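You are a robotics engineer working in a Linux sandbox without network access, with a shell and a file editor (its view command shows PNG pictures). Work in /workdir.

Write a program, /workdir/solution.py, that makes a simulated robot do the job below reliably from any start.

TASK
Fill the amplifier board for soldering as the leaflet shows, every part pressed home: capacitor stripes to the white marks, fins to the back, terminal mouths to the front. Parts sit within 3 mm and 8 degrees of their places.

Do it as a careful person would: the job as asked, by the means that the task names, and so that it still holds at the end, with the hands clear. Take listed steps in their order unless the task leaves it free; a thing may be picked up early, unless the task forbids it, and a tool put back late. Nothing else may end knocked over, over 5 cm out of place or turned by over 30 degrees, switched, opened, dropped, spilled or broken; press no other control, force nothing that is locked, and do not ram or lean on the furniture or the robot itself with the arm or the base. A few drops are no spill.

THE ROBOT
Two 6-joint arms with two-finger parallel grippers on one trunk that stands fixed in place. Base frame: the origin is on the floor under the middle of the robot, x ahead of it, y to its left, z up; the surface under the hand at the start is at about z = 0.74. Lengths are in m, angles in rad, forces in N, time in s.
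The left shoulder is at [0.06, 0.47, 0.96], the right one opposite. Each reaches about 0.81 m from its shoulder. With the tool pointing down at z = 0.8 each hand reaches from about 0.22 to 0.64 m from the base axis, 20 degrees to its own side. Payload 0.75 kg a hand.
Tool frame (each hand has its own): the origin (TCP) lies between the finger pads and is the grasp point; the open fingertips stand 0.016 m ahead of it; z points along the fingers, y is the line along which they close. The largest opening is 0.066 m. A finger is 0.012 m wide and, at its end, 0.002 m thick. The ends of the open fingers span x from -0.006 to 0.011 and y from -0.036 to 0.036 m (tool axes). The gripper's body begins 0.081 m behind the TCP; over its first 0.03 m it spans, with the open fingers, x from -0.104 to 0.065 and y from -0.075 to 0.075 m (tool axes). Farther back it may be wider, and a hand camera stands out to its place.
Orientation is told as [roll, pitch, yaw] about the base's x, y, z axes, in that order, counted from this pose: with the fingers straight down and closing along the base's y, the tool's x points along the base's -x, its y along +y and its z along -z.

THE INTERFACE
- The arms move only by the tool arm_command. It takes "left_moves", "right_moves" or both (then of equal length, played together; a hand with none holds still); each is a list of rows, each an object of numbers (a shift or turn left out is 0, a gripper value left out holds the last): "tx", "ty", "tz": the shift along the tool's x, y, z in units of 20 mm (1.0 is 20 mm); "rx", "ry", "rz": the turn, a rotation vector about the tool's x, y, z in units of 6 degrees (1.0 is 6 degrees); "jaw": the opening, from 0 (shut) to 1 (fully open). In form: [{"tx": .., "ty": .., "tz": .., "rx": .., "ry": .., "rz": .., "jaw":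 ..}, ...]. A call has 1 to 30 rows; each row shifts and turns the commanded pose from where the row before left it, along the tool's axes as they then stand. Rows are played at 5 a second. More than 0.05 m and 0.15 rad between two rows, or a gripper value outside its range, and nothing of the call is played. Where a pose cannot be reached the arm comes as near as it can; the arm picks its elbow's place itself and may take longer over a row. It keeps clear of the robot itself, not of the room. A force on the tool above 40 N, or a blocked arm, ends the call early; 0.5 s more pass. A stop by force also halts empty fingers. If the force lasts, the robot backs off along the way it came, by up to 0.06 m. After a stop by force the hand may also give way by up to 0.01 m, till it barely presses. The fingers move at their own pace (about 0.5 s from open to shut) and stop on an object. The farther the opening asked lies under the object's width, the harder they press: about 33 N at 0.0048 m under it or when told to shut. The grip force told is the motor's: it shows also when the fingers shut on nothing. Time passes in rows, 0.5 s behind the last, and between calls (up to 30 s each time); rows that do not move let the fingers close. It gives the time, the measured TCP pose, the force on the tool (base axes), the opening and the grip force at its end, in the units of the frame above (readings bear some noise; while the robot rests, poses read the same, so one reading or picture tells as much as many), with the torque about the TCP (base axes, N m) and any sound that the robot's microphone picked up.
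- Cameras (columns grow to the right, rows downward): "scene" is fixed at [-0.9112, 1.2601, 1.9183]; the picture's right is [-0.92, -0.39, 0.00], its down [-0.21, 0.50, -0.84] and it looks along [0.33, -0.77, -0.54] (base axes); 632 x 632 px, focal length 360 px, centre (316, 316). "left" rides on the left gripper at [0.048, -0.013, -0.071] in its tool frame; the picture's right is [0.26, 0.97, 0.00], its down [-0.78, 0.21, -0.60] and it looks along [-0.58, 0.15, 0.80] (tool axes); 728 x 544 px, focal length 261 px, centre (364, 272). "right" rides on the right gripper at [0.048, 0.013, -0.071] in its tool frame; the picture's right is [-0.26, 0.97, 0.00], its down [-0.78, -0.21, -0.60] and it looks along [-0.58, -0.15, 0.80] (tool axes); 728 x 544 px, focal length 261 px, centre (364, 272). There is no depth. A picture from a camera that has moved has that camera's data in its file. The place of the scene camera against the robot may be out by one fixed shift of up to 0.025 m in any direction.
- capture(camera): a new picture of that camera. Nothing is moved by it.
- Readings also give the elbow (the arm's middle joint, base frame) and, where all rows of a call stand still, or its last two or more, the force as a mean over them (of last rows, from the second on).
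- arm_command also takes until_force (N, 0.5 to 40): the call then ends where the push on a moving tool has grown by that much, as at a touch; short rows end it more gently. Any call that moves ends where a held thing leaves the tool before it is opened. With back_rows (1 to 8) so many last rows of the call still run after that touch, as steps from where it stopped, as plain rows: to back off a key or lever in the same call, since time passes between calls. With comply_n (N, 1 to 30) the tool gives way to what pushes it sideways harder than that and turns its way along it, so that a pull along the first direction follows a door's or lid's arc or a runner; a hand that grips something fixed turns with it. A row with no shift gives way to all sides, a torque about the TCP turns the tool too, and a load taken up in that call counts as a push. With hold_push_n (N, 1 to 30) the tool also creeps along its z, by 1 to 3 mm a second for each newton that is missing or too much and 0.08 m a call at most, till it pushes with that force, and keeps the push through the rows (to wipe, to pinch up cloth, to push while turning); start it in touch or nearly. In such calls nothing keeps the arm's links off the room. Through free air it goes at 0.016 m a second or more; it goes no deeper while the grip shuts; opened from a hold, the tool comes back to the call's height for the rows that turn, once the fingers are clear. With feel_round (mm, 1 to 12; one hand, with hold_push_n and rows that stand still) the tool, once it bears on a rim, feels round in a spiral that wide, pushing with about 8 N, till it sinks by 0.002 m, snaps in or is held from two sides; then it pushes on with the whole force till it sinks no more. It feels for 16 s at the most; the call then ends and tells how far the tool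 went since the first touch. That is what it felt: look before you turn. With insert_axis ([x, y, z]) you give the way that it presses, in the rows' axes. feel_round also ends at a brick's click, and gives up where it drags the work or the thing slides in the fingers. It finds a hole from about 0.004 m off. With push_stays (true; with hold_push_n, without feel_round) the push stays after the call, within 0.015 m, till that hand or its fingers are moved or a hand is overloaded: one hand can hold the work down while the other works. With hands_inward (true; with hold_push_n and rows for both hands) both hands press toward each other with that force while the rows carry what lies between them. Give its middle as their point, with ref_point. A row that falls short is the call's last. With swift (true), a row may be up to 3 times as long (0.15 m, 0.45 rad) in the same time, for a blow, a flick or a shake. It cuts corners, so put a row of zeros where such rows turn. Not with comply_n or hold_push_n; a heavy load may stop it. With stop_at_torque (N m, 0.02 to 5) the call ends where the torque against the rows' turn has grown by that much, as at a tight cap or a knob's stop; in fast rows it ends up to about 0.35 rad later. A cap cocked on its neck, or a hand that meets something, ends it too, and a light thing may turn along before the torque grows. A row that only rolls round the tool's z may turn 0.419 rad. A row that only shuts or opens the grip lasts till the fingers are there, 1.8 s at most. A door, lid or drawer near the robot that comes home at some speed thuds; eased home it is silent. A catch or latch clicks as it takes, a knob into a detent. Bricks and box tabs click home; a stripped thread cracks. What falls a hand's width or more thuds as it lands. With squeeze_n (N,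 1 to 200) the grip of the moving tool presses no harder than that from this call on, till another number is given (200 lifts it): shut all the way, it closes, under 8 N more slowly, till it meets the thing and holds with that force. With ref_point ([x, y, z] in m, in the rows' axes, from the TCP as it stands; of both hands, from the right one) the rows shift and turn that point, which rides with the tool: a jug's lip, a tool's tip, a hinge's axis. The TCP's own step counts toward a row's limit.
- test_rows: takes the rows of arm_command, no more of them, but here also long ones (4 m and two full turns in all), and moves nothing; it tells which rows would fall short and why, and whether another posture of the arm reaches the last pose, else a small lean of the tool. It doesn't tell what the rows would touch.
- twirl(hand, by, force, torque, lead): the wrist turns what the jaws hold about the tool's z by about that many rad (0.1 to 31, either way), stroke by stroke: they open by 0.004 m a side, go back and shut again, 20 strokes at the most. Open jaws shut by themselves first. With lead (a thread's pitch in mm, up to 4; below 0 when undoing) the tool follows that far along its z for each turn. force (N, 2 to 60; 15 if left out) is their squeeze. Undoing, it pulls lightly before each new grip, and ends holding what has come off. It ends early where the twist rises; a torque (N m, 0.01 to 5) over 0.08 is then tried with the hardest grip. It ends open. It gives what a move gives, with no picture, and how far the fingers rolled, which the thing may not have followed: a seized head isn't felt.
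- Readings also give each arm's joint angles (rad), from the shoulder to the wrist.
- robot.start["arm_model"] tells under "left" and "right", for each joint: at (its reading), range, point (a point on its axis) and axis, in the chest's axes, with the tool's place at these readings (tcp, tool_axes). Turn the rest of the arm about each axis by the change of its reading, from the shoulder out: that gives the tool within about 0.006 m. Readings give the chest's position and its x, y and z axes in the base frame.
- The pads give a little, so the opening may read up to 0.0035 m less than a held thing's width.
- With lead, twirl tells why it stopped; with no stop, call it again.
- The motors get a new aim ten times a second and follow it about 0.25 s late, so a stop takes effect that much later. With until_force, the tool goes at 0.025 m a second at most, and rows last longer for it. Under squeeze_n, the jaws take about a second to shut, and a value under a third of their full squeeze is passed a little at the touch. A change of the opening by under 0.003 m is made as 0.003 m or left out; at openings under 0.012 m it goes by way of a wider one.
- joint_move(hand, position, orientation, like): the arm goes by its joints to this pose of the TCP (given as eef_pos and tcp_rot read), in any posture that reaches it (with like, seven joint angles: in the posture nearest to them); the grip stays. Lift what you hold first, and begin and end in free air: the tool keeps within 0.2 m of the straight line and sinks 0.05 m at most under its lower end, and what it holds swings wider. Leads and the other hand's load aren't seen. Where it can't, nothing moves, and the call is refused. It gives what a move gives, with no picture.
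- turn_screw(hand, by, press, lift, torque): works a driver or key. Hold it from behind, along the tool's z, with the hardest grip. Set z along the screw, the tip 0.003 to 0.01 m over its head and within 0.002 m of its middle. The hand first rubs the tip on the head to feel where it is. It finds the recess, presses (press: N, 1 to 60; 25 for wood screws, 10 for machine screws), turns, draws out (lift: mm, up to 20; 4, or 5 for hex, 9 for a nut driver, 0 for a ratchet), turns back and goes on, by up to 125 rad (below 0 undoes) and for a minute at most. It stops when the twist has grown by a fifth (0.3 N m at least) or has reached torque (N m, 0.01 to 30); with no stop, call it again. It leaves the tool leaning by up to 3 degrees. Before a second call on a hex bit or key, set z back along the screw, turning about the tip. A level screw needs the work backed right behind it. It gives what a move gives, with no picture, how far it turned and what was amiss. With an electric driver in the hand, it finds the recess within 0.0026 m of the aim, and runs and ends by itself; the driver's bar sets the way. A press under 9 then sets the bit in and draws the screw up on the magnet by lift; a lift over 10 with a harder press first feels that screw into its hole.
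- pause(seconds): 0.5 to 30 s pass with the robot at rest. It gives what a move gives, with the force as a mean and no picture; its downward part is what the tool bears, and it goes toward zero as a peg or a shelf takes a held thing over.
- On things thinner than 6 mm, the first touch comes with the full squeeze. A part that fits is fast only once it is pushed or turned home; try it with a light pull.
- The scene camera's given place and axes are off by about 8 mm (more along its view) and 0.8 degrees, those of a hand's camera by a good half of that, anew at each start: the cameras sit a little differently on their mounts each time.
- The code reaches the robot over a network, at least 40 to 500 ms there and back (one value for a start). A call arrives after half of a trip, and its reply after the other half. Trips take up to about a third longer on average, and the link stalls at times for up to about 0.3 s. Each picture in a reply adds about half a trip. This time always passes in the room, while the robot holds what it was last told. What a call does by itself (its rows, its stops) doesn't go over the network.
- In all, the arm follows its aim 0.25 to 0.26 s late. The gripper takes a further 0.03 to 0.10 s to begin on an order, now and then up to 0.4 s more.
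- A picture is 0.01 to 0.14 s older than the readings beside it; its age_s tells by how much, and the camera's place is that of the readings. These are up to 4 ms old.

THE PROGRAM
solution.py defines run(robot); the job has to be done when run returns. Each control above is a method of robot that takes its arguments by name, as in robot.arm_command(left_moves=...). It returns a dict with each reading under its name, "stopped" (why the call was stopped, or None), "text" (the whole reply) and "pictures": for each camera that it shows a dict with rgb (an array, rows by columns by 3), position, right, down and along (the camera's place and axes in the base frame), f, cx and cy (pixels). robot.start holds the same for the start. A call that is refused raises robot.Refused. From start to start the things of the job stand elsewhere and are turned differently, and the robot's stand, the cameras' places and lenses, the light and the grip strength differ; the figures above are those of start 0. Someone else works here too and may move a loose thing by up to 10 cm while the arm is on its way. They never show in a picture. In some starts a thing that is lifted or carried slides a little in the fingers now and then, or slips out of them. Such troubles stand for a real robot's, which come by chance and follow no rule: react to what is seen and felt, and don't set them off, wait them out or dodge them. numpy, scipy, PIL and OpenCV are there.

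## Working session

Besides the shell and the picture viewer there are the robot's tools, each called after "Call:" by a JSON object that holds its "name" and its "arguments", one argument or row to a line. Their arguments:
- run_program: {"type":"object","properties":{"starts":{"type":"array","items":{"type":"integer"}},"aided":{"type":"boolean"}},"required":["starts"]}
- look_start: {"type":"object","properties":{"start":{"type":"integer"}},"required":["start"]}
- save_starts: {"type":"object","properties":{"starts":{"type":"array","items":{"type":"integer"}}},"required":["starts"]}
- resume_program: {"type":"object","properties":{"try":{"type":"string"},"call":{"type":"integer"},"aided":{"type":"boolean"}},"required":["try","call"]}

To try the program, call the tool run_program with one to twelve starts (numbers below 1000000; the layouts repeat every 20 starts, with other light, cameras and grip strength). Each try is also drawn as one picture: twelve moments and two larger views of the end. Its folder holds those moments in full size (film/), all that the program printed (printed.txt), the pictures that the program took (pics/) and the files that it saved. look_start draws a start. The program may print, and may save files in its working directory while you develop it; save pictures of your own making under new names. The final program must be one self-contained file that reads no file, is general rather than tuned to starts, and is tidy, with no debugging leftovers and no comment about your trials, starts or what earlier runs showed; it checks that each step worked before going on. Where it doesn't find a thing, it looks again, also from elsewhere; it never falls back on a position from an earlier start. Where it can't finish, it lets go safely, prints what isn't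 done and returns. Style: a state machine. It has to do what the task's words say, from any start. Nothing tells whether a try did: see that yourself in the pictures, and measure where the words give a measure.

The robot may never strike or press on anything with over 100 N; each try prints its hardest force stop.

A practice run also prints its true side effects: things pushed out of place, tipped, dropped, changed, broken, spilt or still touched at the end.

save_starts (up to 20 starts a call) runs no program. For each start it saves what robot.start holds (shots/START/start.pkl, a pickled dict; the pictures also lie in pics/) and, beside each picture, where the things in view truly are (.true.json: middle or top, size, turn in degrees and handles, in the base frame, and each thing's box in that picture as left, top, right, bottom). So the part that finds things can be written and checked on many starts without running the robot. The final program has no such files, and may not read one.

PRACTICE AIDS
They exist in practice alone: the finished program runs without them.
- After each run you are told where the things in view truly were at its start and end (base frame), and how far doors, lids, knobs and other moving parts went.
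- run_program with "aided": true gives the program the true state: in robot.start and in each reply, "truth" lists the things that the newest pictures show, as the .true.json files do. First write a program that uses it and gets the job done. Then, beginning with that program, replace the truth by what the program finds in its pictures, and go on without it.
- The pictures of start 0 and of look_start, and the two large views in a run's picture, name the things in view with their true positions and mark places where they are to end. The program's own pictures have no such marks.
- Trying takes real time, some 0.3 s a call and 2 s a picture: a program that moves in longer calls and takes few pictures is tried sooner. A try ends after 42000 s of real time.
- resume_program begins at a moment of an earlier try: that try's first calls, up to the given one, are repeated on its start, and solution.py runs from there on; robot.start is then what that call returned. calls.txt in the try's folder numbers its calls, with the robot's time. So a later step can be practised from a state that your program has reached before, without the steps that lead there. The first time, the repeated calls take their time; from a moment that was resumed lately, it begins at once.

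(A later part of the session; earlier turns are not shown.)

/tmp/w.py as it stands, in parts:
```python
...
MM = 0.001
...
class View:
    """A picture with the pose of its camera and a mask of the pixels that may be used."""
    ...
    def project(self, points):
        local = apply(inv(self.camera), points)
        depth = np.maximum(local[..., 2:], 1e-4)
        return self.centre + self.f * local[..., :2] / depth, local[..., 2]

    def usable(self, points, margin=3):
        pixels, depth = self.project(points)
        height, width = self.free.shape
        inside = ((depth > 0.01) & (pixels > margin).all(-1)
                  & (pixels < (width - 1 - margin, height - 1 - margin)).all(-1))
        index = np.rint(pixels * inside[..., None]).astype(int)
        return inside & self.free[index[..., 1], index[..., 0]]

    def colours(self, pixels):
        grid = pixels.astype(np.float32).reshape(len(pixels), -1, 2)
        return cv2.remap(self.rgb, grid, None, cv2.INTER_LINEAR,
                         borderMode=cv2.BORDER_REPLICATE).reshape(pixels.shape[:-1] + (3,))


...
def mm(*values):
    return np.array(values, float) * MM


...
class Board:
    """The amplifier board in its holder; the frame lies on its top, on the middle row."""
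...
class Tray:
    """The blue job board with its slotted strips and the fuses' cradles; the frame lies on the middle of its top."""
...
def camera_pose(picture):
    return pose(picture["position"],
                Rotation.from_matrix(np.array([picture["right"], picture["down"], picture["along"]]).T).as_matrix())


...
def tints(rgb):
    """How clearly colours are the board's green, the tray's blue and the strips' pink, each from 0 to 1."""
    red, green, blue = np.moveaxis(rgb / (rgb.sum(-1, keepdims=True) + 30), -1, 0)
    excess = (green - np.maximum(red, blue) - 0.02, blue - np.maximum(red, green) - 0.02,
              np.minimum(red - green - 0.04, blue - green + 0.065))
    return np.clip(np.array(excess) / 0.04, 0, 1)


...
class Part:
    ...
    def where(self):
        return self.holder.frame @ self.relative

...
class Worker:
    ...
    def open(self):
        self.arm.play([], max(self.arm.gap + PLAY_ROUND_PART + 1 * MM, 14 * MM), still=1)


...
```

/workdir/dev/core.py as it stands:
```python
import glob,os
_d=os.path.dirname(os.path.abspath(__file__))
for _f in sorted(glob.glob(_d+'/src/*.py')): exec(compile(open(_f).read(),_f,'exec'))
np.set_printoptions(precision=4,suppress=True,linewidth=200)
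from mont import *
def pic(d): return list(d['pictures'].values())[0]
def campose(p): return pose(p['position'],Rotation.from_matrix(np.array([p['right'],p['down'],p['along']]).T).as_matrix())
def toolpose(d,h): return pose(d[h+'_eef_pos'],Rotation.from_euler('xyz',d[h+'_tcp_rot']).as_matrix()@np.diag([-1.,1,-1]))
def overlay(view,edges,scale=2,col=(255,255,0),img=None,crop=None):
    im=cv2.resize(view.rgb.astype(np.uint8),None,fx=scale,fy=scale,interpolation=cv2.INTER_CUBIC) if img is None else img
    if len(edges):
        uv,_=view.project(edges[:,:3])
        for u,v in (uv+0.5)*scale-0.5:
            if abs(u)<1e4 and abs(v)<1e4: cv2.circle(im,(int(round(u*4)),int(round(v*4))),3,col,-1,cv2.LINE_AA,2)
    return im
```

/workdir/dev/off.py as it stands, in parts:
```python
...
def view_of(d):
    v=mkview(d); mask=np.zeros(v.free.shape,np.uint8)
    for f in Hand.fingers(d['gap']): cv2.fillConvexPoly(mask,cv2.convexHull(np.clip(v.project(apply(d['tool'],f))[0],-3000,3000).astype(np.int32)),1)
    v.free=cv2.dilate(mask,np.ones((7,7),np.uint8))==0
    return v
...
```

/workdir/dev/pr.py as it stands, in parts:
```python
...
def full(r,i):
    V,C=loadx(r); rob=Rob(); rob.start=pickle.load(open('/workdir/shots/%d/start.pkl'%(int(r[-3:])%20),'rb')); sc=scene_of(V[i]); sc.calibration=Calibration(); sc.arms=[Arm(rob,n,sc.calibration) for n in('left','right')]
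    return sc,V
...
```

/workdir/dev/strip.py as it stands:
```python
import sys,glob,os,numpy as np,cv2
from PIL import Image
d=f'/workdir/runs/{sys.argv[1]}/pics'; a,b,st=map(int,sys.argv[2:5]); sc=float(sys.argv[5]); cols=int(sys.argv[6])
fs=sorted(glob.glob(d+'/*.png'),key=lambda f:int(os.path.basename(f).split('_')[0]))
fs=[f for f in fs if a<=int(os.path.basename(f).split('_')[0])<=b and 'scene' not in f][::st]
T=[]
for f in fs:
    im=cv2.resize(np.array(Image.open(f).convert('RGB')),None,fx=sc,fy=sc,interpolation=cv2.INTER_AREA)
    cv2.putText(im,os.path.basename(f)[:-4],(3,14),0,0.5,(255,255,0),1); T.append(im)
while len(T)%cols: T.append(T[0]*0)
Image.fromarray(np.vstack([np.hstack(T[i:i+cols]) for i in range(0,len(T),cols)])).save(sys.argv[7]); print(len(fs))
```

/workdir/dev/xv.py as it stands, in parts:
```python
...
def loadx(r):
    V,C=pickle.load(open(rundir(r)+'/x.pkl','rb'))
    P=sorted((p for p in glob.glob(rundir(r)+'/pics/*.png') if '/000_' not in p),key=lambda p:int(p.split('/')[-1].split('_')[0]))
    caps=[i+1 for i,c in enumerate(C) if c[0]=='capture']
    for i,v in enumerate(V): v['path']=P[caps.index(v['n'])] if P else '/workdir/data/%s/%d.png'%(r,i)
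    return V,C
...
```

Call:
{"name": "run_program", "arguments": {
  "starts": [413,409,433,429],
  "aided": true
}}

```text
start 413: the program ran to its end; ended at 243 s after 176 calls; force stops 0; side effects: none; picture: runs/039_start413/film.png
truly, at the start (base frame, m): big capacitor middle [0.64, 0.21, 0.782], turned -90.0 degrees; big capacitor middle [0.64, 0.35, 0.782], turned 90.0 degrees; medium capacitor middle [0.565, 0.21, 0.777], turned -90.0 degrees; medium capacitor middle [0.64, -0.35, 0.777], turned -90.0 degrees; slim capacitor middle [0.49, 0.28, 0.773], turned 90.0 degrees; cement resistor middle [0.49, 0.21, 0.774], turned -90.0 degrees; cement resistor middle [0.565, 0.28, 0.774], turned -90.0 degrees; copper coil middle [0.565, 0.35, 0.772], turned -90.0 degrees; copper coil middle [0.565, -0.21, 0.772], turned -90.0 degrees; finned transistor middle [0.645, 0.28, 0.777], turned -90.0 degrees; finned transistor middle [0.645, -0.21, 0.777], turned -90.0 degrees; speaker relay middle [0.64, -0.28, 0.774], turned 90.0 degrees; bridge rectifier middle [0.49, 0.35, 0.772], turned -90.0 degrees; terminal block middle [0.49, -0.21, 0.771], turned -90.0 degrees; terminal block middle [0.565, -0.28, 0.771], turned 90.0 degrees; cartridge fuse middle [0.459, 0.045, 0.764], turned -90.0 degrees
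truly, at the end (base frame, m): big capacitor middle [0.64, 0.21, 0.782], turned -90.0 degrees; big capacitor middle [0.64, 0.35, 0.782], turned 90.0 degrees; medium capacitor middle [0.565, 0.21, 0.777], turned -90.0 degrees; medium capacitor middle [0.64, -0.35, 0.777], turned -90.0 degrees; slim capacitor middle [0.49, -0.35, 0.773], turned -90.0 degrees; cement resistor middle [0.49, -0.28, 0.774], turned -90.0 degrees; cement resistor middle [0.565, -0.35, 0.774], turned -90.0 degrees; copper coil middle [0.565, -0.21, 0.772], turned -90.0 degrees; finned transistor middle [0.645, 0.28, 0.777], turned -90.0 degrees; speaker relay middle [0.64, -0.28, 0.774], turned 90.0 degrees; bridge rectifier middle [0.49, 0.35, 0.772], turned -90.0 degrees; terminal block middle [0.49, -0.21, 0.771], turned -90.0 degrees; terminal block middle [0.565, -0.28, 0.771], turned 90.0 degrees; cartridge fuse middle [0.531, 0.115, 0.801], turned -90.0 degrees; cartridge fuse middle [0.531, 0.064, 0.801], turned -90.0 degrees
Not pressed home: terminal block, terminal block, relay, rectifier, coil, coil, resistor, resistor, resistor, resistor, slim capacitor, slim capacitor, medium capacitor, medium capacitor, transistor, transistor, big capacitor, big capacitor.
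calls 176 time 310

start 409: the program ran to its end; ended at 435 s after 332 calls; force stops 0; side effects: none; picture: runs/039_start409/film.png
truly, at the start (base frame, m): big capacitor middle [0.64, 0.21, 0.782], turned -90.0 degrees; big capacitor middle [0.64, 0.35, 0.782], turned 90.0 degrees; medium capacitor middle [0.565, 0.21, 0.777], turned -90.0 degrees; medium capacitor middle [0.64, -0.35, 0.777], turned -90.0 degrees; slim capacitor middle [0.49, 0.28, 0.773], turned 90.0 degrees; cement resistor middle [0.49, 0.21, 0.774], turned -90.0 degrees; cement resistor middle [0.565, 0.28, 0.774], turned -90.0 degrees; cement resistor middle [0.49, -0.28, 0.774], turned -90.0 degrees; copper coil middle [0.565, 0.35, 0.772], turned -90.0 degrees; copper coil middle [0.565, -0.21, 0.772], turned -90.0 degrees; finned transistor middle [0.645, 0.28, 0.777], turned -90.0 degrees; finned transistor middle [0.645, -0.21, 0.777], turned -90.0 degrees; speaker relay middle [0.64, -0.28, 0.774], turned 90.0 degrees; bridge rectifier middle [0.49, 0.35, 0.772], turned -90.0 degrees; terminal block middle [0.49, -0.21, 0.771], turned -90.0 degrees; terminal block middle [0.565, -0.28, 0.771], turned 90.0 degrees
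truly, at the end (base frame, m): big capacitor middle [0.64, 0.21, 0.782], turned -90.0 degrees; big capacitor middle [0.64, 0.35, 0.782], turned 90.0 degrees; medium capacitor middle [0.565, 0.21, 0.777], turned -90.0 degrees; medium capacitor middle [0.64, -0.35, 0.777], turned -90.0 degrees; cement resistor middle [0.49, 0.21, 0.774], turned -90.0 degrees; cement resistor middle [0.565, 0.28, 0.774], turned -90.0 degrees; cement resistor middle [0.49, -0.28, 0.774], turned -90.0 degrees; cement resistor middle [0.565, -0.35, 0.774], turned -90.0 degrees; copper coil middle [0.565, 0.35, 0.772], turned -90.0 degrees; finned transistor middle [0.645, 0.28, 0.777], turned -90.0 degrees; finned transistor middle [0.645, -0.21, 0.777], turned -90.0 degrees; speaker relay middle [0.64, -0.28, 0.774], turned 90.0 degrees; terminal block middle [0.53, -0.079, 0.798], turned -90.0 degrees; cartridge fuse middle [0.531, 0.117, 0.801], turned -90.0 degrees; cartridge fuse middle [0.531, 0.066, 0.801], turned -90.0 degrees
grasp: the arm was stopped as it rose
push: the fuse isn't home
Not pressed home: terminal block, relay, rectifier, coil, coil, resistor, resistor, resistor, resistor, slim capacitor, slim capacitor, medium capacitor, medium capacitor, transistor, transistor, big capacitor, big capacitor.
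calls 332 time 526

start 433: the program ran to its end; ended at 364 s after 260 calls; force stops 0; side effects: none; picture: runs/039_start433/film.png
truly, at the start (base frame, m): big capacitor middle [0.64, 0.21, 0.782], turned -90.0 degrees; big capacitor middle [0.64, 0.35, 0.782], turned 90.0 degrees; medium capacitor middle [0.565, 0.21, 0.777], turned -90.0 degrees; medium capacitor middle [0.64, -0.35, 0.777], turned -90.0 degrees; slim capacitor middle [0.49, 0.28, 0.773], turned 90.0 degrees; cement resistor middle [0.49, 0.21, 0.774], turned -90.0 degrees; cement resistor middle [0.565, 0.28, 0.774], turned -90.0 degrees; cement resistor middle [0.49, -0.28, 0.774], turned -90.0 degrees; cement resistor middle [0.565, -0.35, 0.774], turned -90.0 degrees; copper coil middle [0.565, 0.35, 0.772], turned -90.0 degrees; copper coil middle [0.565, -0.21, 0.772], turned -90.0 degrees; finned transistor middle [0.645, 0.28, 0.777], turned -90.0 degrees; finned transistor middle [0.645, -0.21, 0.777], turned -90.0 degrees; speaker relay middle [0.64, -0.28, 0.774], turned 90.0 degrees; bridge rectifier middle [0.49, 0.35, 0.772], turned -90.0 degrees; terminal block middle [0.49, -0.21, 0.771], turned -90.0 degrees
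truly, at the end (base frame, m): big capacitor middle [0.64, 0.21, 0.782], turned -90.0 degrees; big capacitor middle [0.64, 0.35, 0.782], turned 90.0 degrees; medium capacitor middle [0.565, 0.21, 0.777], turned -90.0 degrees; medium capacitor middle [0.64, -0.35, 0.777], turned -90.0 degrees; slim capacitor middle [0.49, -0.35, 0.773], turned -90.0 degrees; cement resistor middle [0.49, 0.21, 0.774], turned -90.0 degrees; cement resistor middle [0.565, 0.28, 0.774], turned -90.0 degrees; cement resistor middle [0.49, -0.28, 0.774], turned -90.0 degrees; cement resistor middle [0.565, -0.35, 0.774], turned -90.0 degrees; copper coil middle [0.565, 0.35, 0.772], turned -90.0 degrees; finned transistor middle [0.645, 0.28, 0.777], turned -90.0 degrees; finned transistor middle [0.645, -0.21, 0.777], turned -90.0 degrees; speaker relay middle [0.64, -0.28, 0.774], turned 90.0 degrees; terminal block middle [0.528, -0.077, 0.798], turned -90.0 degrees; cartridge fuse middle [0.529, 0.118, 0.801], turned -90.0 degrees; cartridge fuse middle [0.529, 0.067, 0.801], turned -90.0 degrees
push: the fuse isn't home
Not pressed home: terminal block, relay, rectifier, coil, coil, resistor, resistor, resistor, resistor, slim capacitor, slim capacitor, medium capacitor, medium capacitor, transistor, transistor, big capacitor, big capacitor.
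calls 260 time 495

start 429: the program ran to its end; ended at 64 s after 27 calls; force stops 0; side effects: none; picture: runs/039_start429/film.png
truly, at the start (base frame, m): big capacitor middle [0.64, 0.21, 0.782], turned -90.0 degrees; big capacitor middle [0.64, 0.35, 0.782], turned 90.0 degrees; medium capacitor middle [0.565, 0.21, 0.777], turned -90.0 degrees; medium capacitor middle [0.64, -0.35, 0.777], turned -90.0 degrees; slim capacitor middle [0.49, 0.28, 0.773], turned 90.0 degrees; cement resistor middle [0.49, 0.21, 0.774], turned -90.0 degrees; cement resistor middle [0.565, 0.28, 0.774], turned -90.0 degrees; copper coil middle [0.565, 0.35, 0.772], turned -90.0 degrees; copper coil middle [0.565, -0.21, 0.772], turned -90.0 degrees; finned transistor middle [0.645, 0.28, 0.777], turned -90.0 degrees; finned transistor middle [0.645, -0.21, 0.777], turned -90.0 degrees; speaker relay middle [0.64, -0.28, 0.774], turned 90.0 degrees; bridge rectifier middle [0.49, 0.35, 0.772], turned -90.0 degrees; terminal block middle [0.49, -0.21, 0.771], turned -90.0 degrees; terminal block middle [0.565, -0.28, 0.771], turned 90.0 degrees; cartridge fuse middle [0.459, 0.045, 0.764], turned -90.0 degrees
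truly, at the end (base frame, m): big capacitor middle [0.64, 0.21, 0.782], turned -90.0 degrees; big capacitor middle [0.64, 0.35, 0.782], turned 90.0 degrees; finned transistor middle [0.645, -0.21, 0.777], turned -90.0 degrees; speaker relay middle [0.64, -0.28, 0.774], turned 90.0 degrees; work shorts middle [0.428, -0.82, 0.743], its own corners (two of the hem, then the upper outer ends) [[0.19, -0.503, 0.746], [0.191, -1.137, 0.746], [0.67, -1.018, 0.747], [0.669, -0.625, 0.751]], the middle of its top edge [0.67, -0.82, 0.742], 100% lying open
truly, parts that move: door turns from 0 (shut) to 100 (open) degrees: 0 at the start, 0 to 0 on the way, 0 at the end
survey: the tray and the board aren't found
Not pressed home: fuse, fuse, terminal block, terminal block, relay, rectifier, coil, coil, resistor, resistor, resistor, resistor, slim capacitor, slim capacitor, medium capacitor, medium capacitor, transistor, transistor, big capacitor, big capacitor.
calls 27 time 48
```

```bash
cd /workdir/dev; cat ../runs/039_start429/log.txt | cut -c1-200; cat ../runs/039_start429/calls.txt | tr '\n' ';'; echo; grep -n "def find_fixtures" -A34 src/*.py | cut -d- -f2- | cut -c1-170; ./py strip.py 039_start429 0 40 1 0.55 4 /tmp/m1.png
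```

```text
    v0 0.61/0.00/0.04/0.05 mv 0.2 [ 0.   0.  -0.2]
    v1 0.57/0.17/0.00 mv 0.3 [-0.  -0.1 -0.3]
    v2 0.58/0.46/0.00 mv 17.7 [14.6 -9.9  0.3]
    v3 0.72/0.37/0.00 mv 0.4 [-0.2 -0.1 -0.3]
    v4 0.47/0.21/0.00 mv 0.2 [ 0.2 -0.  -0. ]
    v5 0.49/0.00/0.04/0.05 mv 0.5 [-0.1 -0.1 -0.5]
  TROUBLE SURVEY the tray and the board aren't found call 26
1 2.9 s arm_command;2 5.2 s arm_command;3 5.5 s capture;4 12.1 s arm_command;5 12.4 s capture;6 15.5 s arm_command;7 15.8 s capture;8 18.7 s arm_command;9 19.1 s capture;10 21.8 s arm_command;11 22.1 s capture;12 25.1 s arm_command;13 25.5 s capture;14 31.5 s arm_command;15 31.9 s capture;16 36.7 s arm_command;17 39.7 s arm_command;18 40.1 s capture;19 43.9 s arm_command;20 44.2 s capture;21 48.9 s arm_command;22 49.2 s capture;23 54.2 s arm_command;24 54.6 s capture;25 59.6 s arm_command;26 59.9 s capture;27 64.2 s arm_command;
src/70_hands.py:78:    def find_fixtures(self):
79-        side = self.arm.side
80-        lookouts = ((0.47, 0.15, -20), (0.40, 0.05, -10), (0.45, 0.3, -35), (0.5, 0.0, 0), (0.35, 0.2, 10))
81-        if not any(self.visit(np.eye(4), (x, side * y, BENCH + 0.26), side * heading, 25) and self.scene.survey(self.arm) for x, y, heading in lookouts):
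82-            raise Trouble("the tray and the board aren't found")
83-
84-    def get_clear(self):
85-        """Rise until the fingers are over all things."""
86-        height = min(Board.LEVEL + 75 * MM - self.arm.tool[2, 3], 60 * MM)
87-        if height > 0:
88-            self.rise(height)
89-
90-    def go(self, goal, stride=20 * MM, learn=True):
91-        """Go straight to a pose."""
92-        path = self.arm.line(goal, stride)
93-        if path is None:
94-            raise Trouble("a pose is out of reach")
95-        if not self.arm.follow(path, learn=learn):
96-            raise Trouble("the arm was stopped")
97-
98-    def rise(self, height, stride=8 * MM):
99-        """Go straight up; at the end of the arm's reach, by the shoulder alone."""
100-        arm = self.arm
101-        path = arm.line(raised(arm.tool, height), stride) or arm.sweep(arm.joints, arm.joints - 1.7 * height * np.eye(6)[1])
102-        if not arm.follow(path, learn=False):
103-            raise Trouble("the arm was stopped as it rose")
104-
105-    def miss(self, goal, point):
106-        """How far a point of the tool is from where it is in the goal's pose."""
107-        return apply(self.arm.tool, point) - apply(goal, point)
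108-
109-    def trim(self, goal, point, across, along, tries=6):
110-        """Move until a point of the tool is within so much of its goal sideways, and no more than so much over it. Returns what is left."""
111-        for _ in range(tries):
112-            miss = self.miss(goal, point)
14
```

View /tmp/m1.png

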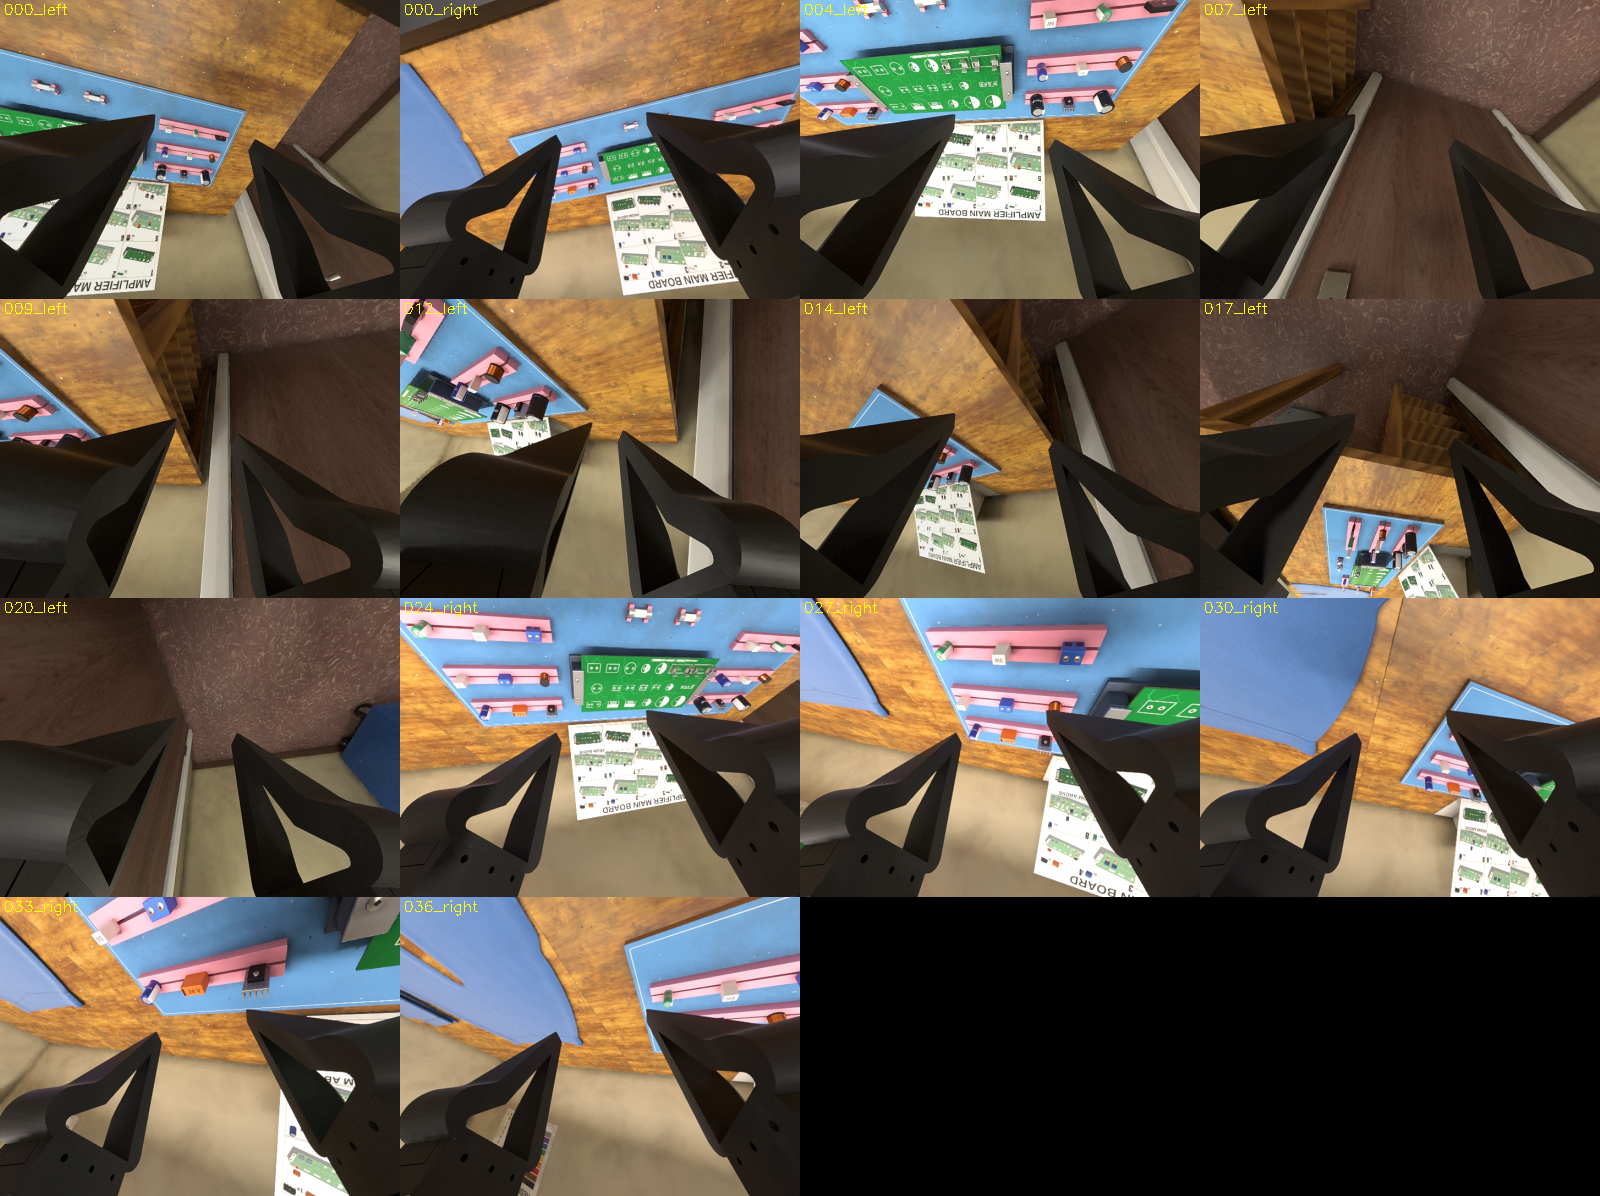

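```bash
cd /workdir/dev; ls src; f=$(grep -l "def survey(self, arm" src/*.py); sed -n '1,/def fit_part/p' $f | cut -c1-210; sed -n '/    def survey(self):/,/    def stock/p' src/80*.py | cut -c1-210
```

```text
00_head.py
10_geom.py
20_edges.py
30_things.py
40_arm.py
50_sight.py
55_fallen.py
60_grips.py
70_hands.py
80_job.py


# ---------------------------------------------------------------- seeing

READING_NOISE, FINGER_NOISE = spread(0.2 * MM, 0.8e-3), spread(0.3 * MM, 0.2 * DEG)
SEEN = 0.36     # the share of its edges that a part shows at least
FITS = 0.45     # and a fixture
LOST = 0.19     # a fixture that shows less isn't there
SURE = 10.0     # what has to speak for a part's way round
STANDING = spread(mm(0.6, 1.5, 0.3), np.array([0.7, 0.7, 2.5]) * DEG)     # how well the pose of a part in its slot is known
LEANING = spread(mm(0.6, 0.6, 1.2), 2 * DEG)                              # that of one in its holes
CLIPPED = spread(mm(0.3, 1.2, 2.0), np.array([5, 0.1, 1]) * DEG)          # and that of a fuse in its clips


def tints(rgb):
    """How clearly colours are the board's green, the tray's blue and the strips' pink, each from 0 to 1."""
    red, green, blue = np.moveaxis(rgb / (rgb.sum(-1, keepdims=True) + 30), -1, 0)
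    excess = (green - np.maximum(red, blue) - 0.02, blue - np.maximum(red, green) - 0.02, np.minimum(red - green - 0.04, blue - green + 0.065))
    return np.clip(np.array(excess) / 0.04, 0, 1)


def find_by_colour(view, shape):
    """The rough pose of a flat shape whose front faces the robot, or None where too little of it shows."""
    cell, half = 4 * MM, 120
    xs, ys = np.arange(0.15, 0.95, cell), np.arange(-0.75, 0.75, cell)
    plane = np.stack([*np.meshgrid(xs, ys, indexing="ij"), np.full((len(xs), len(ys)), shape.LEVEL)], -1)
    maps = (np.vstack([tints(view.colours(view.project(plane)[0])), np.ones((1, len(xs), len(ys)))]) * view.usable(plane)).astype(np.float32)
    model = np.zeros((4, 2 * half + 1, 2 * half + 1), np.float32)
    for tint, low, high, weight in shape.PATCHES:
        (x0, y0), (x1, y1) = np.rint(mm(low, high) / cell).astype(int) + half
        model[tint, x0:x1 + 1, y0:y1 + 1] = weight
    best, found = 0.08 * np.maximum(model, 0).sum(), None
    model[3] = -0.3 * np.maximum(model, 0).sum(0)       # what is in view and lacks its colour counts against a pose
    for yaw in range(-60, 61, 3):
        turn = cv2.getRotationMatrix2D((half, half), yaw, 1)
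        score = sum(cv2.filter2D(seen, -1, cv2.warpAffine(wanted, turn, wanted.shape), borderType=cv2.BORDER_CONSTANT)
                    for seen, wanted in zip(maps, model) if wanted.any())
        if score.max() > best:
            best, found = score.max(), pose(plane[np.unravel_index(score.argmax(), score.shape)], rot(yaw * DEG * EZ))
    return found


class Fixture:
    """The tray or the amplifier board: a rough pose, and a step from it that the calibration holds."""

    def __init__(self, shape, calibration, columns):
        self.shape, self.calibration, self.columns = shape, calibration, columns
        self.rough, self.lost = None, True

    @property
    def frame(self):
        return nudged(self.rough, self.calibration.state[self.columns])

    def doubt(self, shift, turn):
        """It may have slid by about this much."""
        self.calibration.doubt(self.columns.start, (shift, shift, 0, 0, 0, turn))

    def restart(self, rough):
        self.rough = rough
        self.calibration.state[self.columns.start + np.array([0, 1, 5])] = 0
        self.doubt(40 * MM, 6 * DEG)

    def seen_from(self, arm, joints):
        """Its pose in a camera's frame, and how the calibration's state moves it."""
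        camera, slope = arm.camera_at(joints)
        slope = -slope
        slope[:, self.columns] = lever(camera[:3, 3] - self.frame[:3, 3])
        return inv(camera) @ self.frame, both(camera[:3, :3].T) @ slope


class Part:
    """A part, with its pose relative to its holder: the tray, an arm or the board. facing is what speaks for its way round.

    It counts as fallen until it stands in a seat of the tray again.
    """

    def __init__(self, kind, holder, where, facing=0.0, fallen=False):
        self.kind, self.facing, self.fallen, self.failed_grips, self.set_downs = kind, facing, fallen, [], 0
        self.give(holder, where)

    def give(self, holder, where):
        self.holder, self.relative = holder, inv(holder.frame) @ where

    @property
    def where(self):
        return self.holder.frame @ self.relative

    @property
    def in_doubt(self):
        """Whether it has to be examined which way round it stands."""
        return self.facing < SURE and not self.fallen

    def top_over(self, point):
        """How far the part reaches over one of its own points."""
        return ((self.kind.skin - point) @ self.where[2, :3]).max()


class Scene:
    """What is known of the bench, and the looks that keep it up to date."""

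    def __init__(self, robot):
        self.robot, self.calibration = robot, Calibration()
        self.arms = [Arm(robot, name, self.calibration) for name in ("left", "right")]
        self.tray = Fixture(Tray, self.calibration, Calibration.TRAY)
        self.board = Fixture(Board, self.calibration, Calibration.BOARD)
        self.parts = []

    def fixtures(self):
        return [(fixture.frame, fixture.shape.solids) for fixture in (self.tray, self.board) if fixture.rough is not None]

    def bodies(self, without=None):
        return [(part.where, part.kind.solids) for part in self.parts if part is not without]

    def obstacles(self, without=None):
        around = [] if self.tray.rough is None else [(self.tray.frame, Tray.surroundings)]
        return self.bodies(without) + self.fixtures() + around

    def snapshot(self, arm, fingers=False):
        """Take a picture with this hand's camera and mask the fingers in it. The fingers can tell how the camera sits on the hand."""
        for _ in range(3):      # again while the arm is still coming to rest
            reply, before = self.robot.capture(camera=arm.name), arm.told
            picture = reply["pictures"][arm.name]
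            arm.listen(reply)
            arm.refine(camera_pose(picture) @ inv(arm.told_mount))
            if np.linalg.norm(arm.told[:3, 3] - before[:3, 3]) < 1.5 * MM:
                break
        view = View(picture, np.eye(4))
        self.calibration.doubt(arm.first, 2e-4 + 2e-3 * np.abs(arm.joints - arm.last_look))
        arm.last_look = arm.joints
        if fingers:
            self.sight(view, arm.seen_from_camera, FINGER_NOISE, Hand.outline(arm.gap), fewest=40, needed=SEEN, tries=12)
        mask = np.zeros(view.free.shape, np.uint8)
        for finger in Hand.fingers(arm.gap):
            pixels = view.project(apply(inv(arm.mount), finger))[0]
            cv2.fillConvexPoly(mask, cv2.convexHull(np.clip(pixels, -3000, 3000).astype(np.int32)), 1)
        view.free = cv2.dilate(mask, np.ones((7, 7), np.uint8)) == 0
        return view

    def sight(self, view, predict, noise, edges, fewest=100, needed=FITS, tries=1):
        """Fit a thing's edges, and learn from them if enough agree. Returns the share that does, nan where too few are in view."""
        def outline(view, step):
            rows = carried(step @ predicted, edges)
            return rows[view.usable(rows[:, 0:3])]

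        view.camera = np.eye(4)
        predicted, slope = predict()
        covariance = 2 * self.calibration.expected(slope, 2 * noise)
        steps = [np.zeros(6), *np.random.default_rng(0).multivariate_normal(np.zeros(6), covariance / 2, tries - 1)]
        fit = max((fit_pose([view], outline, np.eye(4), covariance, start=nudged(np.eye(4), step)) for step in steps), key=lambda each: each.evidence)
        view.fits.append(fit)
        if fit.count < fewest:
            return np.nan
        if fit.agreement > needed:
            known = np.linalg.inv(covariance)
            information, pull = np.linalg.inv(fit.covariance) - known, known @ difference(fit.frame, np.eye(4))
            self.calibration.learn(Sighting(predict, noise, fit.frame @ predicted, information, pull))
        return fit.agreement

    def sight_fixture(self, arm, view, fixture, needed=FITS):
        frame, eye = fixture.frame, (arm.tool @ arm.mount)[:3, 3]
        edges = fixture.shape.outline(apply(inv(frame), eye))
        edges = edges[np.linalg.norm(apply(frame, edges[:, 0:3]) - eye, axis=1) < 0.45]
        points = apply(frame, edges[:, 0:3])
        edges = edges[unhidden(eye, points, self.fixtures(), -0.2 * MM) & unhidden(eye, points, self.bodies(), 0.7 * MM)]
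        agreement = self.sight(view, partial(fixture.seen_from, arm, arm.joints), READING_NOISE, edges, needed=needed)
        view.camera = arm.tool @ arm.mount
        return agreement

    def look(self, arm, fingers=False):
        """Take a picture and learn from the fixtures in it. Returns the view."""
        view = self.snapshot(arm, fingers)
        at_strips = abs(apply(inv(self.tray.frame), arm.tool[:3, 3])[1]) > 0.16
        near, far = (self.tray, self.board) if at_strips else (self.board, self.tray)
        self.sight_fixture(arm, view, far)
        agreement = self.sight_fixture(arm, view, near)
        if agreement < FITS:        # it may have slid
            covariance = self.calibration.covariance.copy()
            near.doubt(6 * MM, 2 * DEG)
            if not self.sight_fixture(arm, view, near, FITS + 0.12) > FITS + 0.12:
                self.calibration.covariance, near.lost = covariance, agreement < LOST
        return view

    def survey(self, arm):
        """Find both fixtures by their colours from high up. Returns whether their edges confirm it."""
        view, calibration = self.snapshot(arm, fingers=True), self.calibration
        for fixture in (self.tray, self.board):
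            view.camera = arm.tool @ arm.mount
            rough = find_by_colour(view, fixture.shape)
            if rough is None:
                return False
            if fixture.rough is None or fixture.lost and calibration.first_sightings is None:
                fixture.restart(rough)
            seen, turn = inv(view.camera) @ rough, both(view.camera[:3, :3].T)
            doubt = turn @ spread(10 * MM, np.array([4, 4, 2.5]) * DEG) @ turn.T
            doubt[:3, :3] += np.outer(seen[:3, 3], seen[:3, 3]) * 0.08 ** 2
            doubt = lever(-seen[:3, 3]) @ doubt @ lever(-seen[:3, 3]).T
            calibration.learn(Sighting(partial(fixture.seen_from, arm, arm.joints), READING_NOISE, seen, np.linalg.inv(doubt)))
            fixture.lost = not self.sight_fixture(arm, view, fixture) > FITS
        return not (self.tray.lost or self.board.lost)

    def outline_of(self, kind, others):
        def outline(view, frame):
            eye = view.camera[:3, 3]
            edges = carried(frame, kind.outline(apply(inv(frame), eye)))
            edges = edges[view.usable(edges[:, 0:3])]
            return edges[unhidden(eye, edges[:, 0:3], others, -0.5 * MM)]

        return outline

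    def around(self, frame, without=None):
        return [body for body in self.bodies(without) if np.linalg.norm(body[0][:3, 3] - frame[:3, 3]) < 0.09] + self.fixtures()

    def fit_part(self, views, kind, prior, covariance, without=None, alike=False):
    def survey(self):
        scene = self.scene
        for arm in scene.arms:
            worker, side = self.use(arm), arm.side
            worker.find_fixtures()
            for x, y, z, heading, lean, opening in ((-15, 200, 150, 0, 10, 66), (-45, 100, 120, -25, 20, 40), (-5, 0, 120, -40, 42, 20),
                                                    (-85, 30, 120, -50, 20, 66), (-45, 140, 120, -90, 0, 66), (-15, 280, 120, 60, 0, 40)):
                if worker.visit(scene.tray.frame, mm(x, side * y, z), side * heading, lean, opening * MM):
                    scene.look(arm, fingers=True)
        scene.calibration.settle()
        return State.STOCK

    def stock(self):
```

```bash
cd /workdir/dev; grep -n "PATCHES" -B1 -A3 src/30_things.py | cut -c1-220; sed -n '/^class Tray/,/def outline/p' src/30_things.py | cut -c1-200; sed -n '/^class Calibration/,/^class Arm/p' src/40_arm.py | cut -c1-200; sed -n '/^class View/,/def project/p' src/20_edges.py; cat off.py | head -40; cat ../runs/039_start429/pics/004_left.json | head -c 600
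```

```text
169-    LEVEL = BENCH + 51.8 * MM
170:    PATCHES = ((GREEN, (-90, -165), (90, 165), -1), (GREEN, (-65, -140), (65, 140), 1))
171-    plate, face, shadow = (Box((-64, -140, low), (66, 140, high)) for low, high in ((-6, -0.6), (0, 0), (-40, -6)))
172-    holder = [Box((-49, -160, -40), (51.5, 160, -34.5))] + [Box((-39.5, side * 134.5, -35), (42, side * 156, 4)) for side in (-1, 1)]
173-    clips = [Box((-50.5, y + side * 9.8, 0), (-35.5, y + side * 21.5, 14.5)) for _, _, y in LEAFLET[0] for side in (-1, 1)]
--
191-    FRONT = -155.0      # where the pins touch that edge
192:    PATCHES = ((BLUE, (-185, -430), (185, 430), -0.5), (BLUE, (-155, -400), (155, 400), 0.3), (PINK, (-155, -400), (155, 400), -1),
193-               *((PINK, (x - 15, side * 280 - 95), (x + 15, side * 280 + 95), 3) for x in ROWS for side in (-1, 1)))
194-    strips = [Box((x - 15, side * 185, 0), (x + 15, side * 375, 12.5)) for x in ROWS for side in (-1, 1)]
195-    posts = [Box((x + a * 5.5, y + b * 11.4, 0), (x + a * 10, y + b * 18.6, 11)) for x, y in CRADLES for a in (-1, 1) for b in (-1, 1)]
class Tray:
    """The blue job board with its slotted strips and the fuses' cradles; the frame lies on the middle of its top."""
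    LEVEL = BENCH + 12 * MM
    SIZE = mm(309, 798.6)
    ROWS, SLOT, TOP = (-75, 0, 75), (185, 375), 12.5
    CRADLES, CRADLE_SEAT = ((-105, 45), (-105, -45)), 6.4
    LEDGE = -156.2      # a transistor lands there with its pins past the front edge, and can stand on its heat sink
    FRONT = -155.0      # where the pins touch that edge
    PATCHES = ((BLUE, (-185, -430), (185, 430), -0.5), (BLUE, (-155, -400), (155, 400), 0.3), (PINK, (-155, -400), (155, 400), -1),
               *((PINK, (x - 15, side * 280 - 95), (x + 15, side * 280 + 95), 3) for x in ROWS for side in (-1, 1)))
    strips = [Box((x - 15, side * 185, 0), (x + 15, side * 375, 12.5)) for x in ROWS for side in (-1, 1)]
    posts = [Box((x + a * 5.5, y + b * 11.4, 0), (x + a * 10, y + b * 18.6, 11)) for x, y in CRADLES for a in (-1, 1) for b in (-1, 1)]
    spots = [mm(x, side * y, 12.5) for x in ROWS for side in (-1, 1) for y in range(205, 356, 25)]
    slots = [Box((x - 1.4, side * 185, 12), (x + 1.4, side * 375, 12.5)) for x in ROWS for side in (-1, 1)]
    blocks = [Box((x - 11, y + side * 11, 0), (x + 11, y + side * 19, 11.5)) for x, y in CRADLES for side in (-1, 1)]
    plate, face = Box((-155, -400, -12), (155, 400, -0.6)), Box((-154, -399, 0), (154, 399, 0))
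    apron = Box((-290, -500, -13), (168, 500, -12))       # the bare bench round it
    outskirts = [Box((-290, side * 360, -13), (260, side * 800, -12)) for side in (1, -1)]      # the bench beyond that, left and right
    over_apron = Box((-285, -480, -7), (172, 482, 60))      # the spaces in which a fallen part is sought
    over_outskirts = [Box((-285, side * 380, -7), (250, side * 770, 10)) for side in (1, -1)]
    solids = [plate] + strips + posts
    surroundings = [Box((-400, -900, -60), (400, 900, -12)), Box((200, -260, -12), (400, 260, 330))]       # the bench and the leaflet
    border = rectangle(np.zeros(3), SIZE - 12.4 * MM, LINE, (1, 1, 0), 5 * MM)
    prints = np.split(border[:, 0:3], np.flatnonzero(np.diff(border[:, 6:9], axis=0).any(1)) + 1)
    edges = np.vstack([rectangle(np.zeros(3), SIZE, STEP, (-1, 0, 1), 5 * MM), border]
                      + [segment(mm(x + a * 1.42, side * 186, 12.5), mm(x + a * 1.42, side * 374, 12.5), a * EX, STEP, (1, 0.5, 0.5), 3 * MM)
                         for x in ROWS for side in (-1, 1) for a in (-1, 1)])

    @classmethod
    def outline(cls, eye):
class Calibration:
    """A Kalman filter for what the readings don't tell.

    For each arm: the joints' offsets, their sag, the step of its base and that of its camera; then the steps of the tray and the board.
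    """
    OFFSET, SAG, BASE, MOUNT, SIZE = slice(0, 6), slice(6, 9), slice(9, 15), slice(15, 21), 21
    TRAY, BOARD = slice(42, 48), slice(48, 54)

    def __init__(self):
        arm = np.r_[[0.035] * 6, [0.012] * 3, [6 * MM] * 3, [0.01] * 3, [6 * MM] * 3, [0.55 * DEG] * 3]
        fixture = np.r_[40 * MM, 40 * MM, 0.3 * MM, 0.002, 0.002, 6 * DEG]
        self.prior = np.diag(np.r_[arm, arm, fixture, fixture] ** 2)
        heights = [self.TRAY.start + 2, self.BOARD.start + 2]
        self.prior[np.ix_(heights, heights)] += (8 * MM) ** 2
        self.state, self.covariance = np.zeros(54), self.prior.copy()
        self.first_sightings = []       # kept and solved anew as a whole, until the calibration is settled

    def expected(self, slope, noise):
        return slope @ self.covariance @ slope.T + noise

    def doubt(self, first, deviations):
        index = first + np.arange(len(deviations))
        self.covariance[index, index] += np.square(deviations)

    def update(self, slope, noise, information, pull):
        gain = self.covariance @ slope.T @ np.linalg.inv(np.eye(6) + information @ self.expected(slope, noise))
        self.state = self.state + gain @ pull
        covariance = self.covariance - gain @ information @ slope @ self.covariance
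        self.covariance = (covariance + covariance.T) / 2

    def learn(self, sighting):
        if self.first_sightings is None:
            slope, pull = sighting.linearised()
            self.update(slope, sighting.noise, sighting.information, pull)
        else:
            self.first_sightings.append(sighting)
            self.solve()

    def solve(self):
        for _ in range(3):
            point, terms = self.state, [(sighting, *sighting.linearised()) for sighting in self.first_sightings]
            self.state, self.covariance = np.zeros(len(point)), self.prior
            for sighting, slope, pull in terms:
                self.update(slope, 4 * sighting.noise, sighting.information, pull + sighting.information @ slope @ (point - self.state))

    def settle(self):
        """From now on follow the sightings one by one, measuring from the tray where it is."""
        self.first_sightings = None
        self.update(np.eye(len(self.state))[self.TRAY], spread(0.1 * MM, 2e-4), 1e12 * np.eye(6), np.zeros(6))


class Arm:
class View:
    """A picture with the pose of its camera and a mask of the pixels that may be used."""

    def __init__(self, picture, camera):
        self.rgb = picture["rgb"].astype(np.float32)
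        self.f = picture["f"]
        self.centre = np.array([picture["cx"], picture["cy"]]) - 0.5
        self.camera = camera
        self.free = np.ones(self.rgb.shape[:2], bool)
        self.fits = []

    def project(self, points):
from xv import *
class Fx:
    def __init__(s,shape,frame): s.shape,s.frame,s.rough,s.lost=shape,frame,frame,False
WORLD=Fx(None,np.eye(4))
def scene_of(d):
    sc=Scene.__new__(Scene); sc.tray,sc.board=Fx(Tray,d['tray']),Fx(Board,d['board']); sc.parts=[]; sc.held=None
    for n,F,h in d['parts']:
        p=Part(KINDS[n],WORLD,F,SURE); sc.parts.append(p)
        if h: sc.held=p
    return sc
def view_of(d):
    v=mkview(d); mask=np.zeros(v.free.shape,np.uint8)
    for f in Hand.fingers(d['gap']): cv2.fillConvexPoly(mask,cv2.convexHull(np.clip(v.project(apply(d['tool'],f))[0],-3000,3000).astype(np.int32)),1)
    v.free=cv2.dilate(mask,np.ones((7,7),np.uint8))==0
    return v
def truth_of(d,kind,P):
    k=kind.name.split()[-1]; T=[t for t in d['truth'] or [] if k in t['name'] and (k!='capacitor' or kind.name in t['name'])]
    return min(T,key=lambda t:np.linalg.norm(t['centre']-P)) if T else None
def tilt(F): return np.degrees(np.arccos(np.clip(F[2,2],-1,1)))
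{"position": [0.3967, 0.1657, 1.0433], "right": [0.1153, 0.9879, -0.104], "down": [0.4928, 0.034, 0.8694], "along": [0.8625, -0.1516, -0.4829], "f": 260.8, "cx": 364.0, "cy": 272.0, "age_s": 0.041}
```

```bash
cd /workdir/dev; head -20 xv.py; for d in ../runs/*; do [ -d $d/pics ] && [ "$(ls $d/pics | wc -l)" -gt 5 ] && echo -n "$(basename $d | sed 's/_start/:/') "; done; echo; for f in ../runs/0[23]*/log.txt; do sed -n '1,/^stock/p' $f | grep -E '^ +v([0-9]|1[01]) ' | awk -v f=$(basename $(dirname $f)) '{n=split($2,a,"/"); if (a[n]<0.5) print f,$1,$2}'; done | tail -30; sed -n '/    def look(self/,/^$/p;/    def visit/,/^$/p;/    def stand_by/,/^$/p' src/70_hands.py | cut -c1-200
```

```text
from core import *
import sys,glob,pickle
KINDS={k.name:k for k in(FUSE,)+PINNED}
def rundir(r): return '/workdir/runs/'+r
def loadx(r):
    V,C=pickle.load(open(rundir(r)+'/x.pkl','rb'))
    P=sorted((p for p in glob.glob(rundir(r)+'/pics/*.png') if '/000_' not in p),key=lambda p:int(p.split('/')[-1].split('_')[0]))
    caps=[i+1 for i,c in enumerate(C) if c[0]=='capture']
    for i,v in enumerate(V): v['path']=P[caps.index(v['n'])] if P else '/workdir/data/%s/%d.png'%(r,i)
    return V,C
def rgb(d): return np.array(Image.open(d['path']).convert('RGB'))
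def mkview(d): return View(dict(rgb=rgb(d),f=d['f'],cx=364,cy=272),d['camera'])
def zoom(d,P=None,half=60,s=3.5,ov=True,g=0.7,board=False):
    v=mkview(d); P=apply(d['tool'],mm(0,0,15)) if P is None else P
    u,w=v.project(np.array(P))[0]; M=np.array([[-s,0,s*u+half*s],[0,-s,s*w+half*s]]); n=int(2*half*s)
    im=((cv2.warpAffine(rgb(d),M,(n,n),flags=cv2.INTER_CUBIC)/255)**g*255).astype(np.uint8)
    def dots(Q,c):
        for p in v.project(Q)[0]@M[:,:2].T+M[:,2]:
            if np.abs(p).max()<1e4: cv2.circle(im,(int(p[0]*4),int(p[1]*4)),4,c,-1,cv2.LINE_AA,2)
    if ov:
027:210 027:211 027:212 027:213 027:214 027:215 027:216 027:217 028:220 028:221 028:222 028:223 028:224 028:225 028:226 028:227 029:308 029:309 029:310 029:311 029:312 029:313 029:314 029:315 029:316 029:317 029:318 029:319 030:308 030:313 030:317 030:320 030:321 030:322 031:308 031:313 031:317 031:320 031:321 031:322 032:323 032:324 032:325 032:326 032:327 032:328 032:329 032:330 032:331 032:332 032:333 032:334 036:340 036:344 037:400 037:401 037:402 037:403 037:404 037:405 037:406 037:407 037:408 037:409 037:410 037:411 038:412 038:413 038:414 038:415 038:416 038:417 038:419 038:524 038:528 038:529 038:533 038:536 039:409 039:413 039:429 039:433 
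039_start429 v0 0.61/0.00/0.04/0.05
039_start429 v1 0.57/0.17/0.00
039_start429 v2 0.58/0.46/0.00
039_start429 v3 0.72/0.37/0.00
039_start429 v4 0.47/0.21/0.00
039_start429 v5 0.49/0.00/0.04/0.05
    def visit(self, frame, place, heading=0, lean=0, opening=Hand.OPENING):
        """Bring the hand to a place in a frame, leaning further if its reach asks for that. Returns whether it got there."""
        goals = (frame @ pose(place, hand_axes(heading, lean + more)) for more in (0, 10, -10, 20, 30))
        goal = next((goal for goal in goals if self.arm.posture(goal) is not None), None)
        if goal is not None:
            self.travel(goal, None if self.held else opening)
        return goal is not None

    def stand_by(self):
        """Get out of the other arm's way, well above the bench."""
        place = np.array([0.38, 0.42 * self.arm.side, BENCH + 0.26])
        if np.linalg.norm(self.arm.tool[:3, 3] - place) > 0.05:
            self.visit(np.eye(4), place)

    def look(self):
        view = self.scene.look(self.arm)
        if self.scene.tray.lost or self.scene.board.lost:
            raise Trouble("the tray or the board isn't where it was")
        return view
```

```bash
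cd /workdir/dev; cat > fbc.py <<'EOF'
from xv import *
import json,os
def scores(view,shape,patches):
    cell, half = 4 * MM, 120
    xs, ys = np.arange(0.15, 0.95, cell), np.arange(-0.75, 0.75, cell)
    plane = np.stack([*np.meshgrid(xs, ys, indexing="ij"), np.full((len(xs), len(ys)), shape.LEVEL)], -1)
    maps = (np.vstack([tints(view.colours(view.project(plane)[0])), np.ones((1, len(xs), len(ys)))]) * view.usable(plane)).astype(np.float32)
    model = np.zeros((4, 2 * half + 1, 2 * half + 1), np.float32)
    for tint, low, high, weight in patches:
        (x0, y0), (x1, y1) = np.rint(mm(low, high) / cell).astype(int) + half
        model[tint, x0:x1 + 1, y0:y1 + 1] = weight
    tot=np.maximum(model, 0).sum()
    model[3] = -0.3 * np.maximum(model, 0).sum(0)
    S=[]; Y=range(-30,31,3)
    for yaw in Y:
        turn = cv2.getRotationMatrix2D((half, half), yaw, 1)
        S.append(sum(cv2.filter2D(seen, -1, cv2.warpAffine(wanted, turn, wanted.shape), borderType=cv2.BORDER_CONSTANT) for seen, wanted in zip(maps, model) if wanted.any()))
    S=np.array(S)/tot; M=S.max(0); near=np.linalg.norm(plane[...,:2]-(0.57,0),axis=-1)<0.16
    i=np.unravel_index(np.where(near,M,-9).argmax(),M.shape)
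    return M[near].max(),M[~near].max(),plane[i][:2],Y[S[:,i[0],i[1]].argmax()]
def load(p,fm):
    j=json.load(open(p[:-3]+'json')); j['rgb']=np.array(Image.open(p).convert('RGB')); v=View(j,camera_pose(j)); v.free=fm; return v
from off import view_of
V,_=loadx('039_start413'); FM={h:view_of(next(d for d in V if d['hand']==h and d['gap']>.06)).free for h in('left','right')}
out=[]; seen=set()
for d in sorted(glob.glob('/workdir/runs/0[23]*')):
    P=sorted((p for p in glob.glob(d+'/pics/*.png') if '/000_' not in p),key=lambda p:int(p.split('/')[-1].split('_')[0]))
    if not P or d.split('start')[1] in seen: continue
    seen.add(d.split('start')[1])
    for h in('left','right'):
        p=next((p for p in P if h in p),None)
        if not p: continue
        v=load(p,FM[h]); a=scores(v,Tray,Tray.PATCHES); b=scores(v,Board,Board.PATCHES)
        out.append((d[-3:]+h[0],a[0],a[1],b[0],b[1],*((b[2]-a[2])*1e3),b[3]-a[3]))
A=np.array([o[1:] for o in out]); np.set_printoptions(precision=2,suppress=True)
print(len(A)); print(np.percentile(A,[0,5,50,95,100],axis=0))
for o in sorted(out,key=lambda o:o[1]-o[2])[:6]: print(o[0],np.array(o[1:]))
for o in sorted(out,key=lambda o:o[1])[:4]: print(o[0],np.array(o[1:]))
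EOF
time ./py fbc.py
```

```text
142
[[  0.08   0.06   0.38   0.     0.   -36.    -3.  ]
 [  0.13   0.09   0.45   0.02   4.   -16.    -3.  ]
 [  0.2    0.12   0.51   0.07   8.    -4.     0.  ]
 [  0.26   0.14   0.56   0.14  12.    12.     3.  ]
 [  0.28   0.15   0.58   0.18  16.    28.     3.  ]]
429l [  0.12   0.13   0.47   0.15  16.   -36.     0.  ]
340l [ 0.08  0.08  0.46  0.07  8.   12.    0.  ]
417l [ 0.12  0.12  0.38  0.01 12.   -4.    0.  ]
533l [  0.1    0.09   0.52   0.11  16.   -12.     3.  ]
309l [  0.13   0.12   0.5    0.17   0.   -32.    -3.  ]
409l [  0.14   0.12   0.49   0.17   0.   -28.    -3.  ]
340l [ 0.08  0.08  0.46  0.07  8.   12.    0.  ]
533l [  0.1    0.09   0.52   0.11  16.   -12.     3.  ]
320r [ 0.11  0.06  0.51  0.06 12.   -4.    0.  ]
429l [  0.12   0.13   0.47   0.15  16.   -36.     0.  ]
real	1m7.678s
user	1m6.842s
sys	0m0.504s
```

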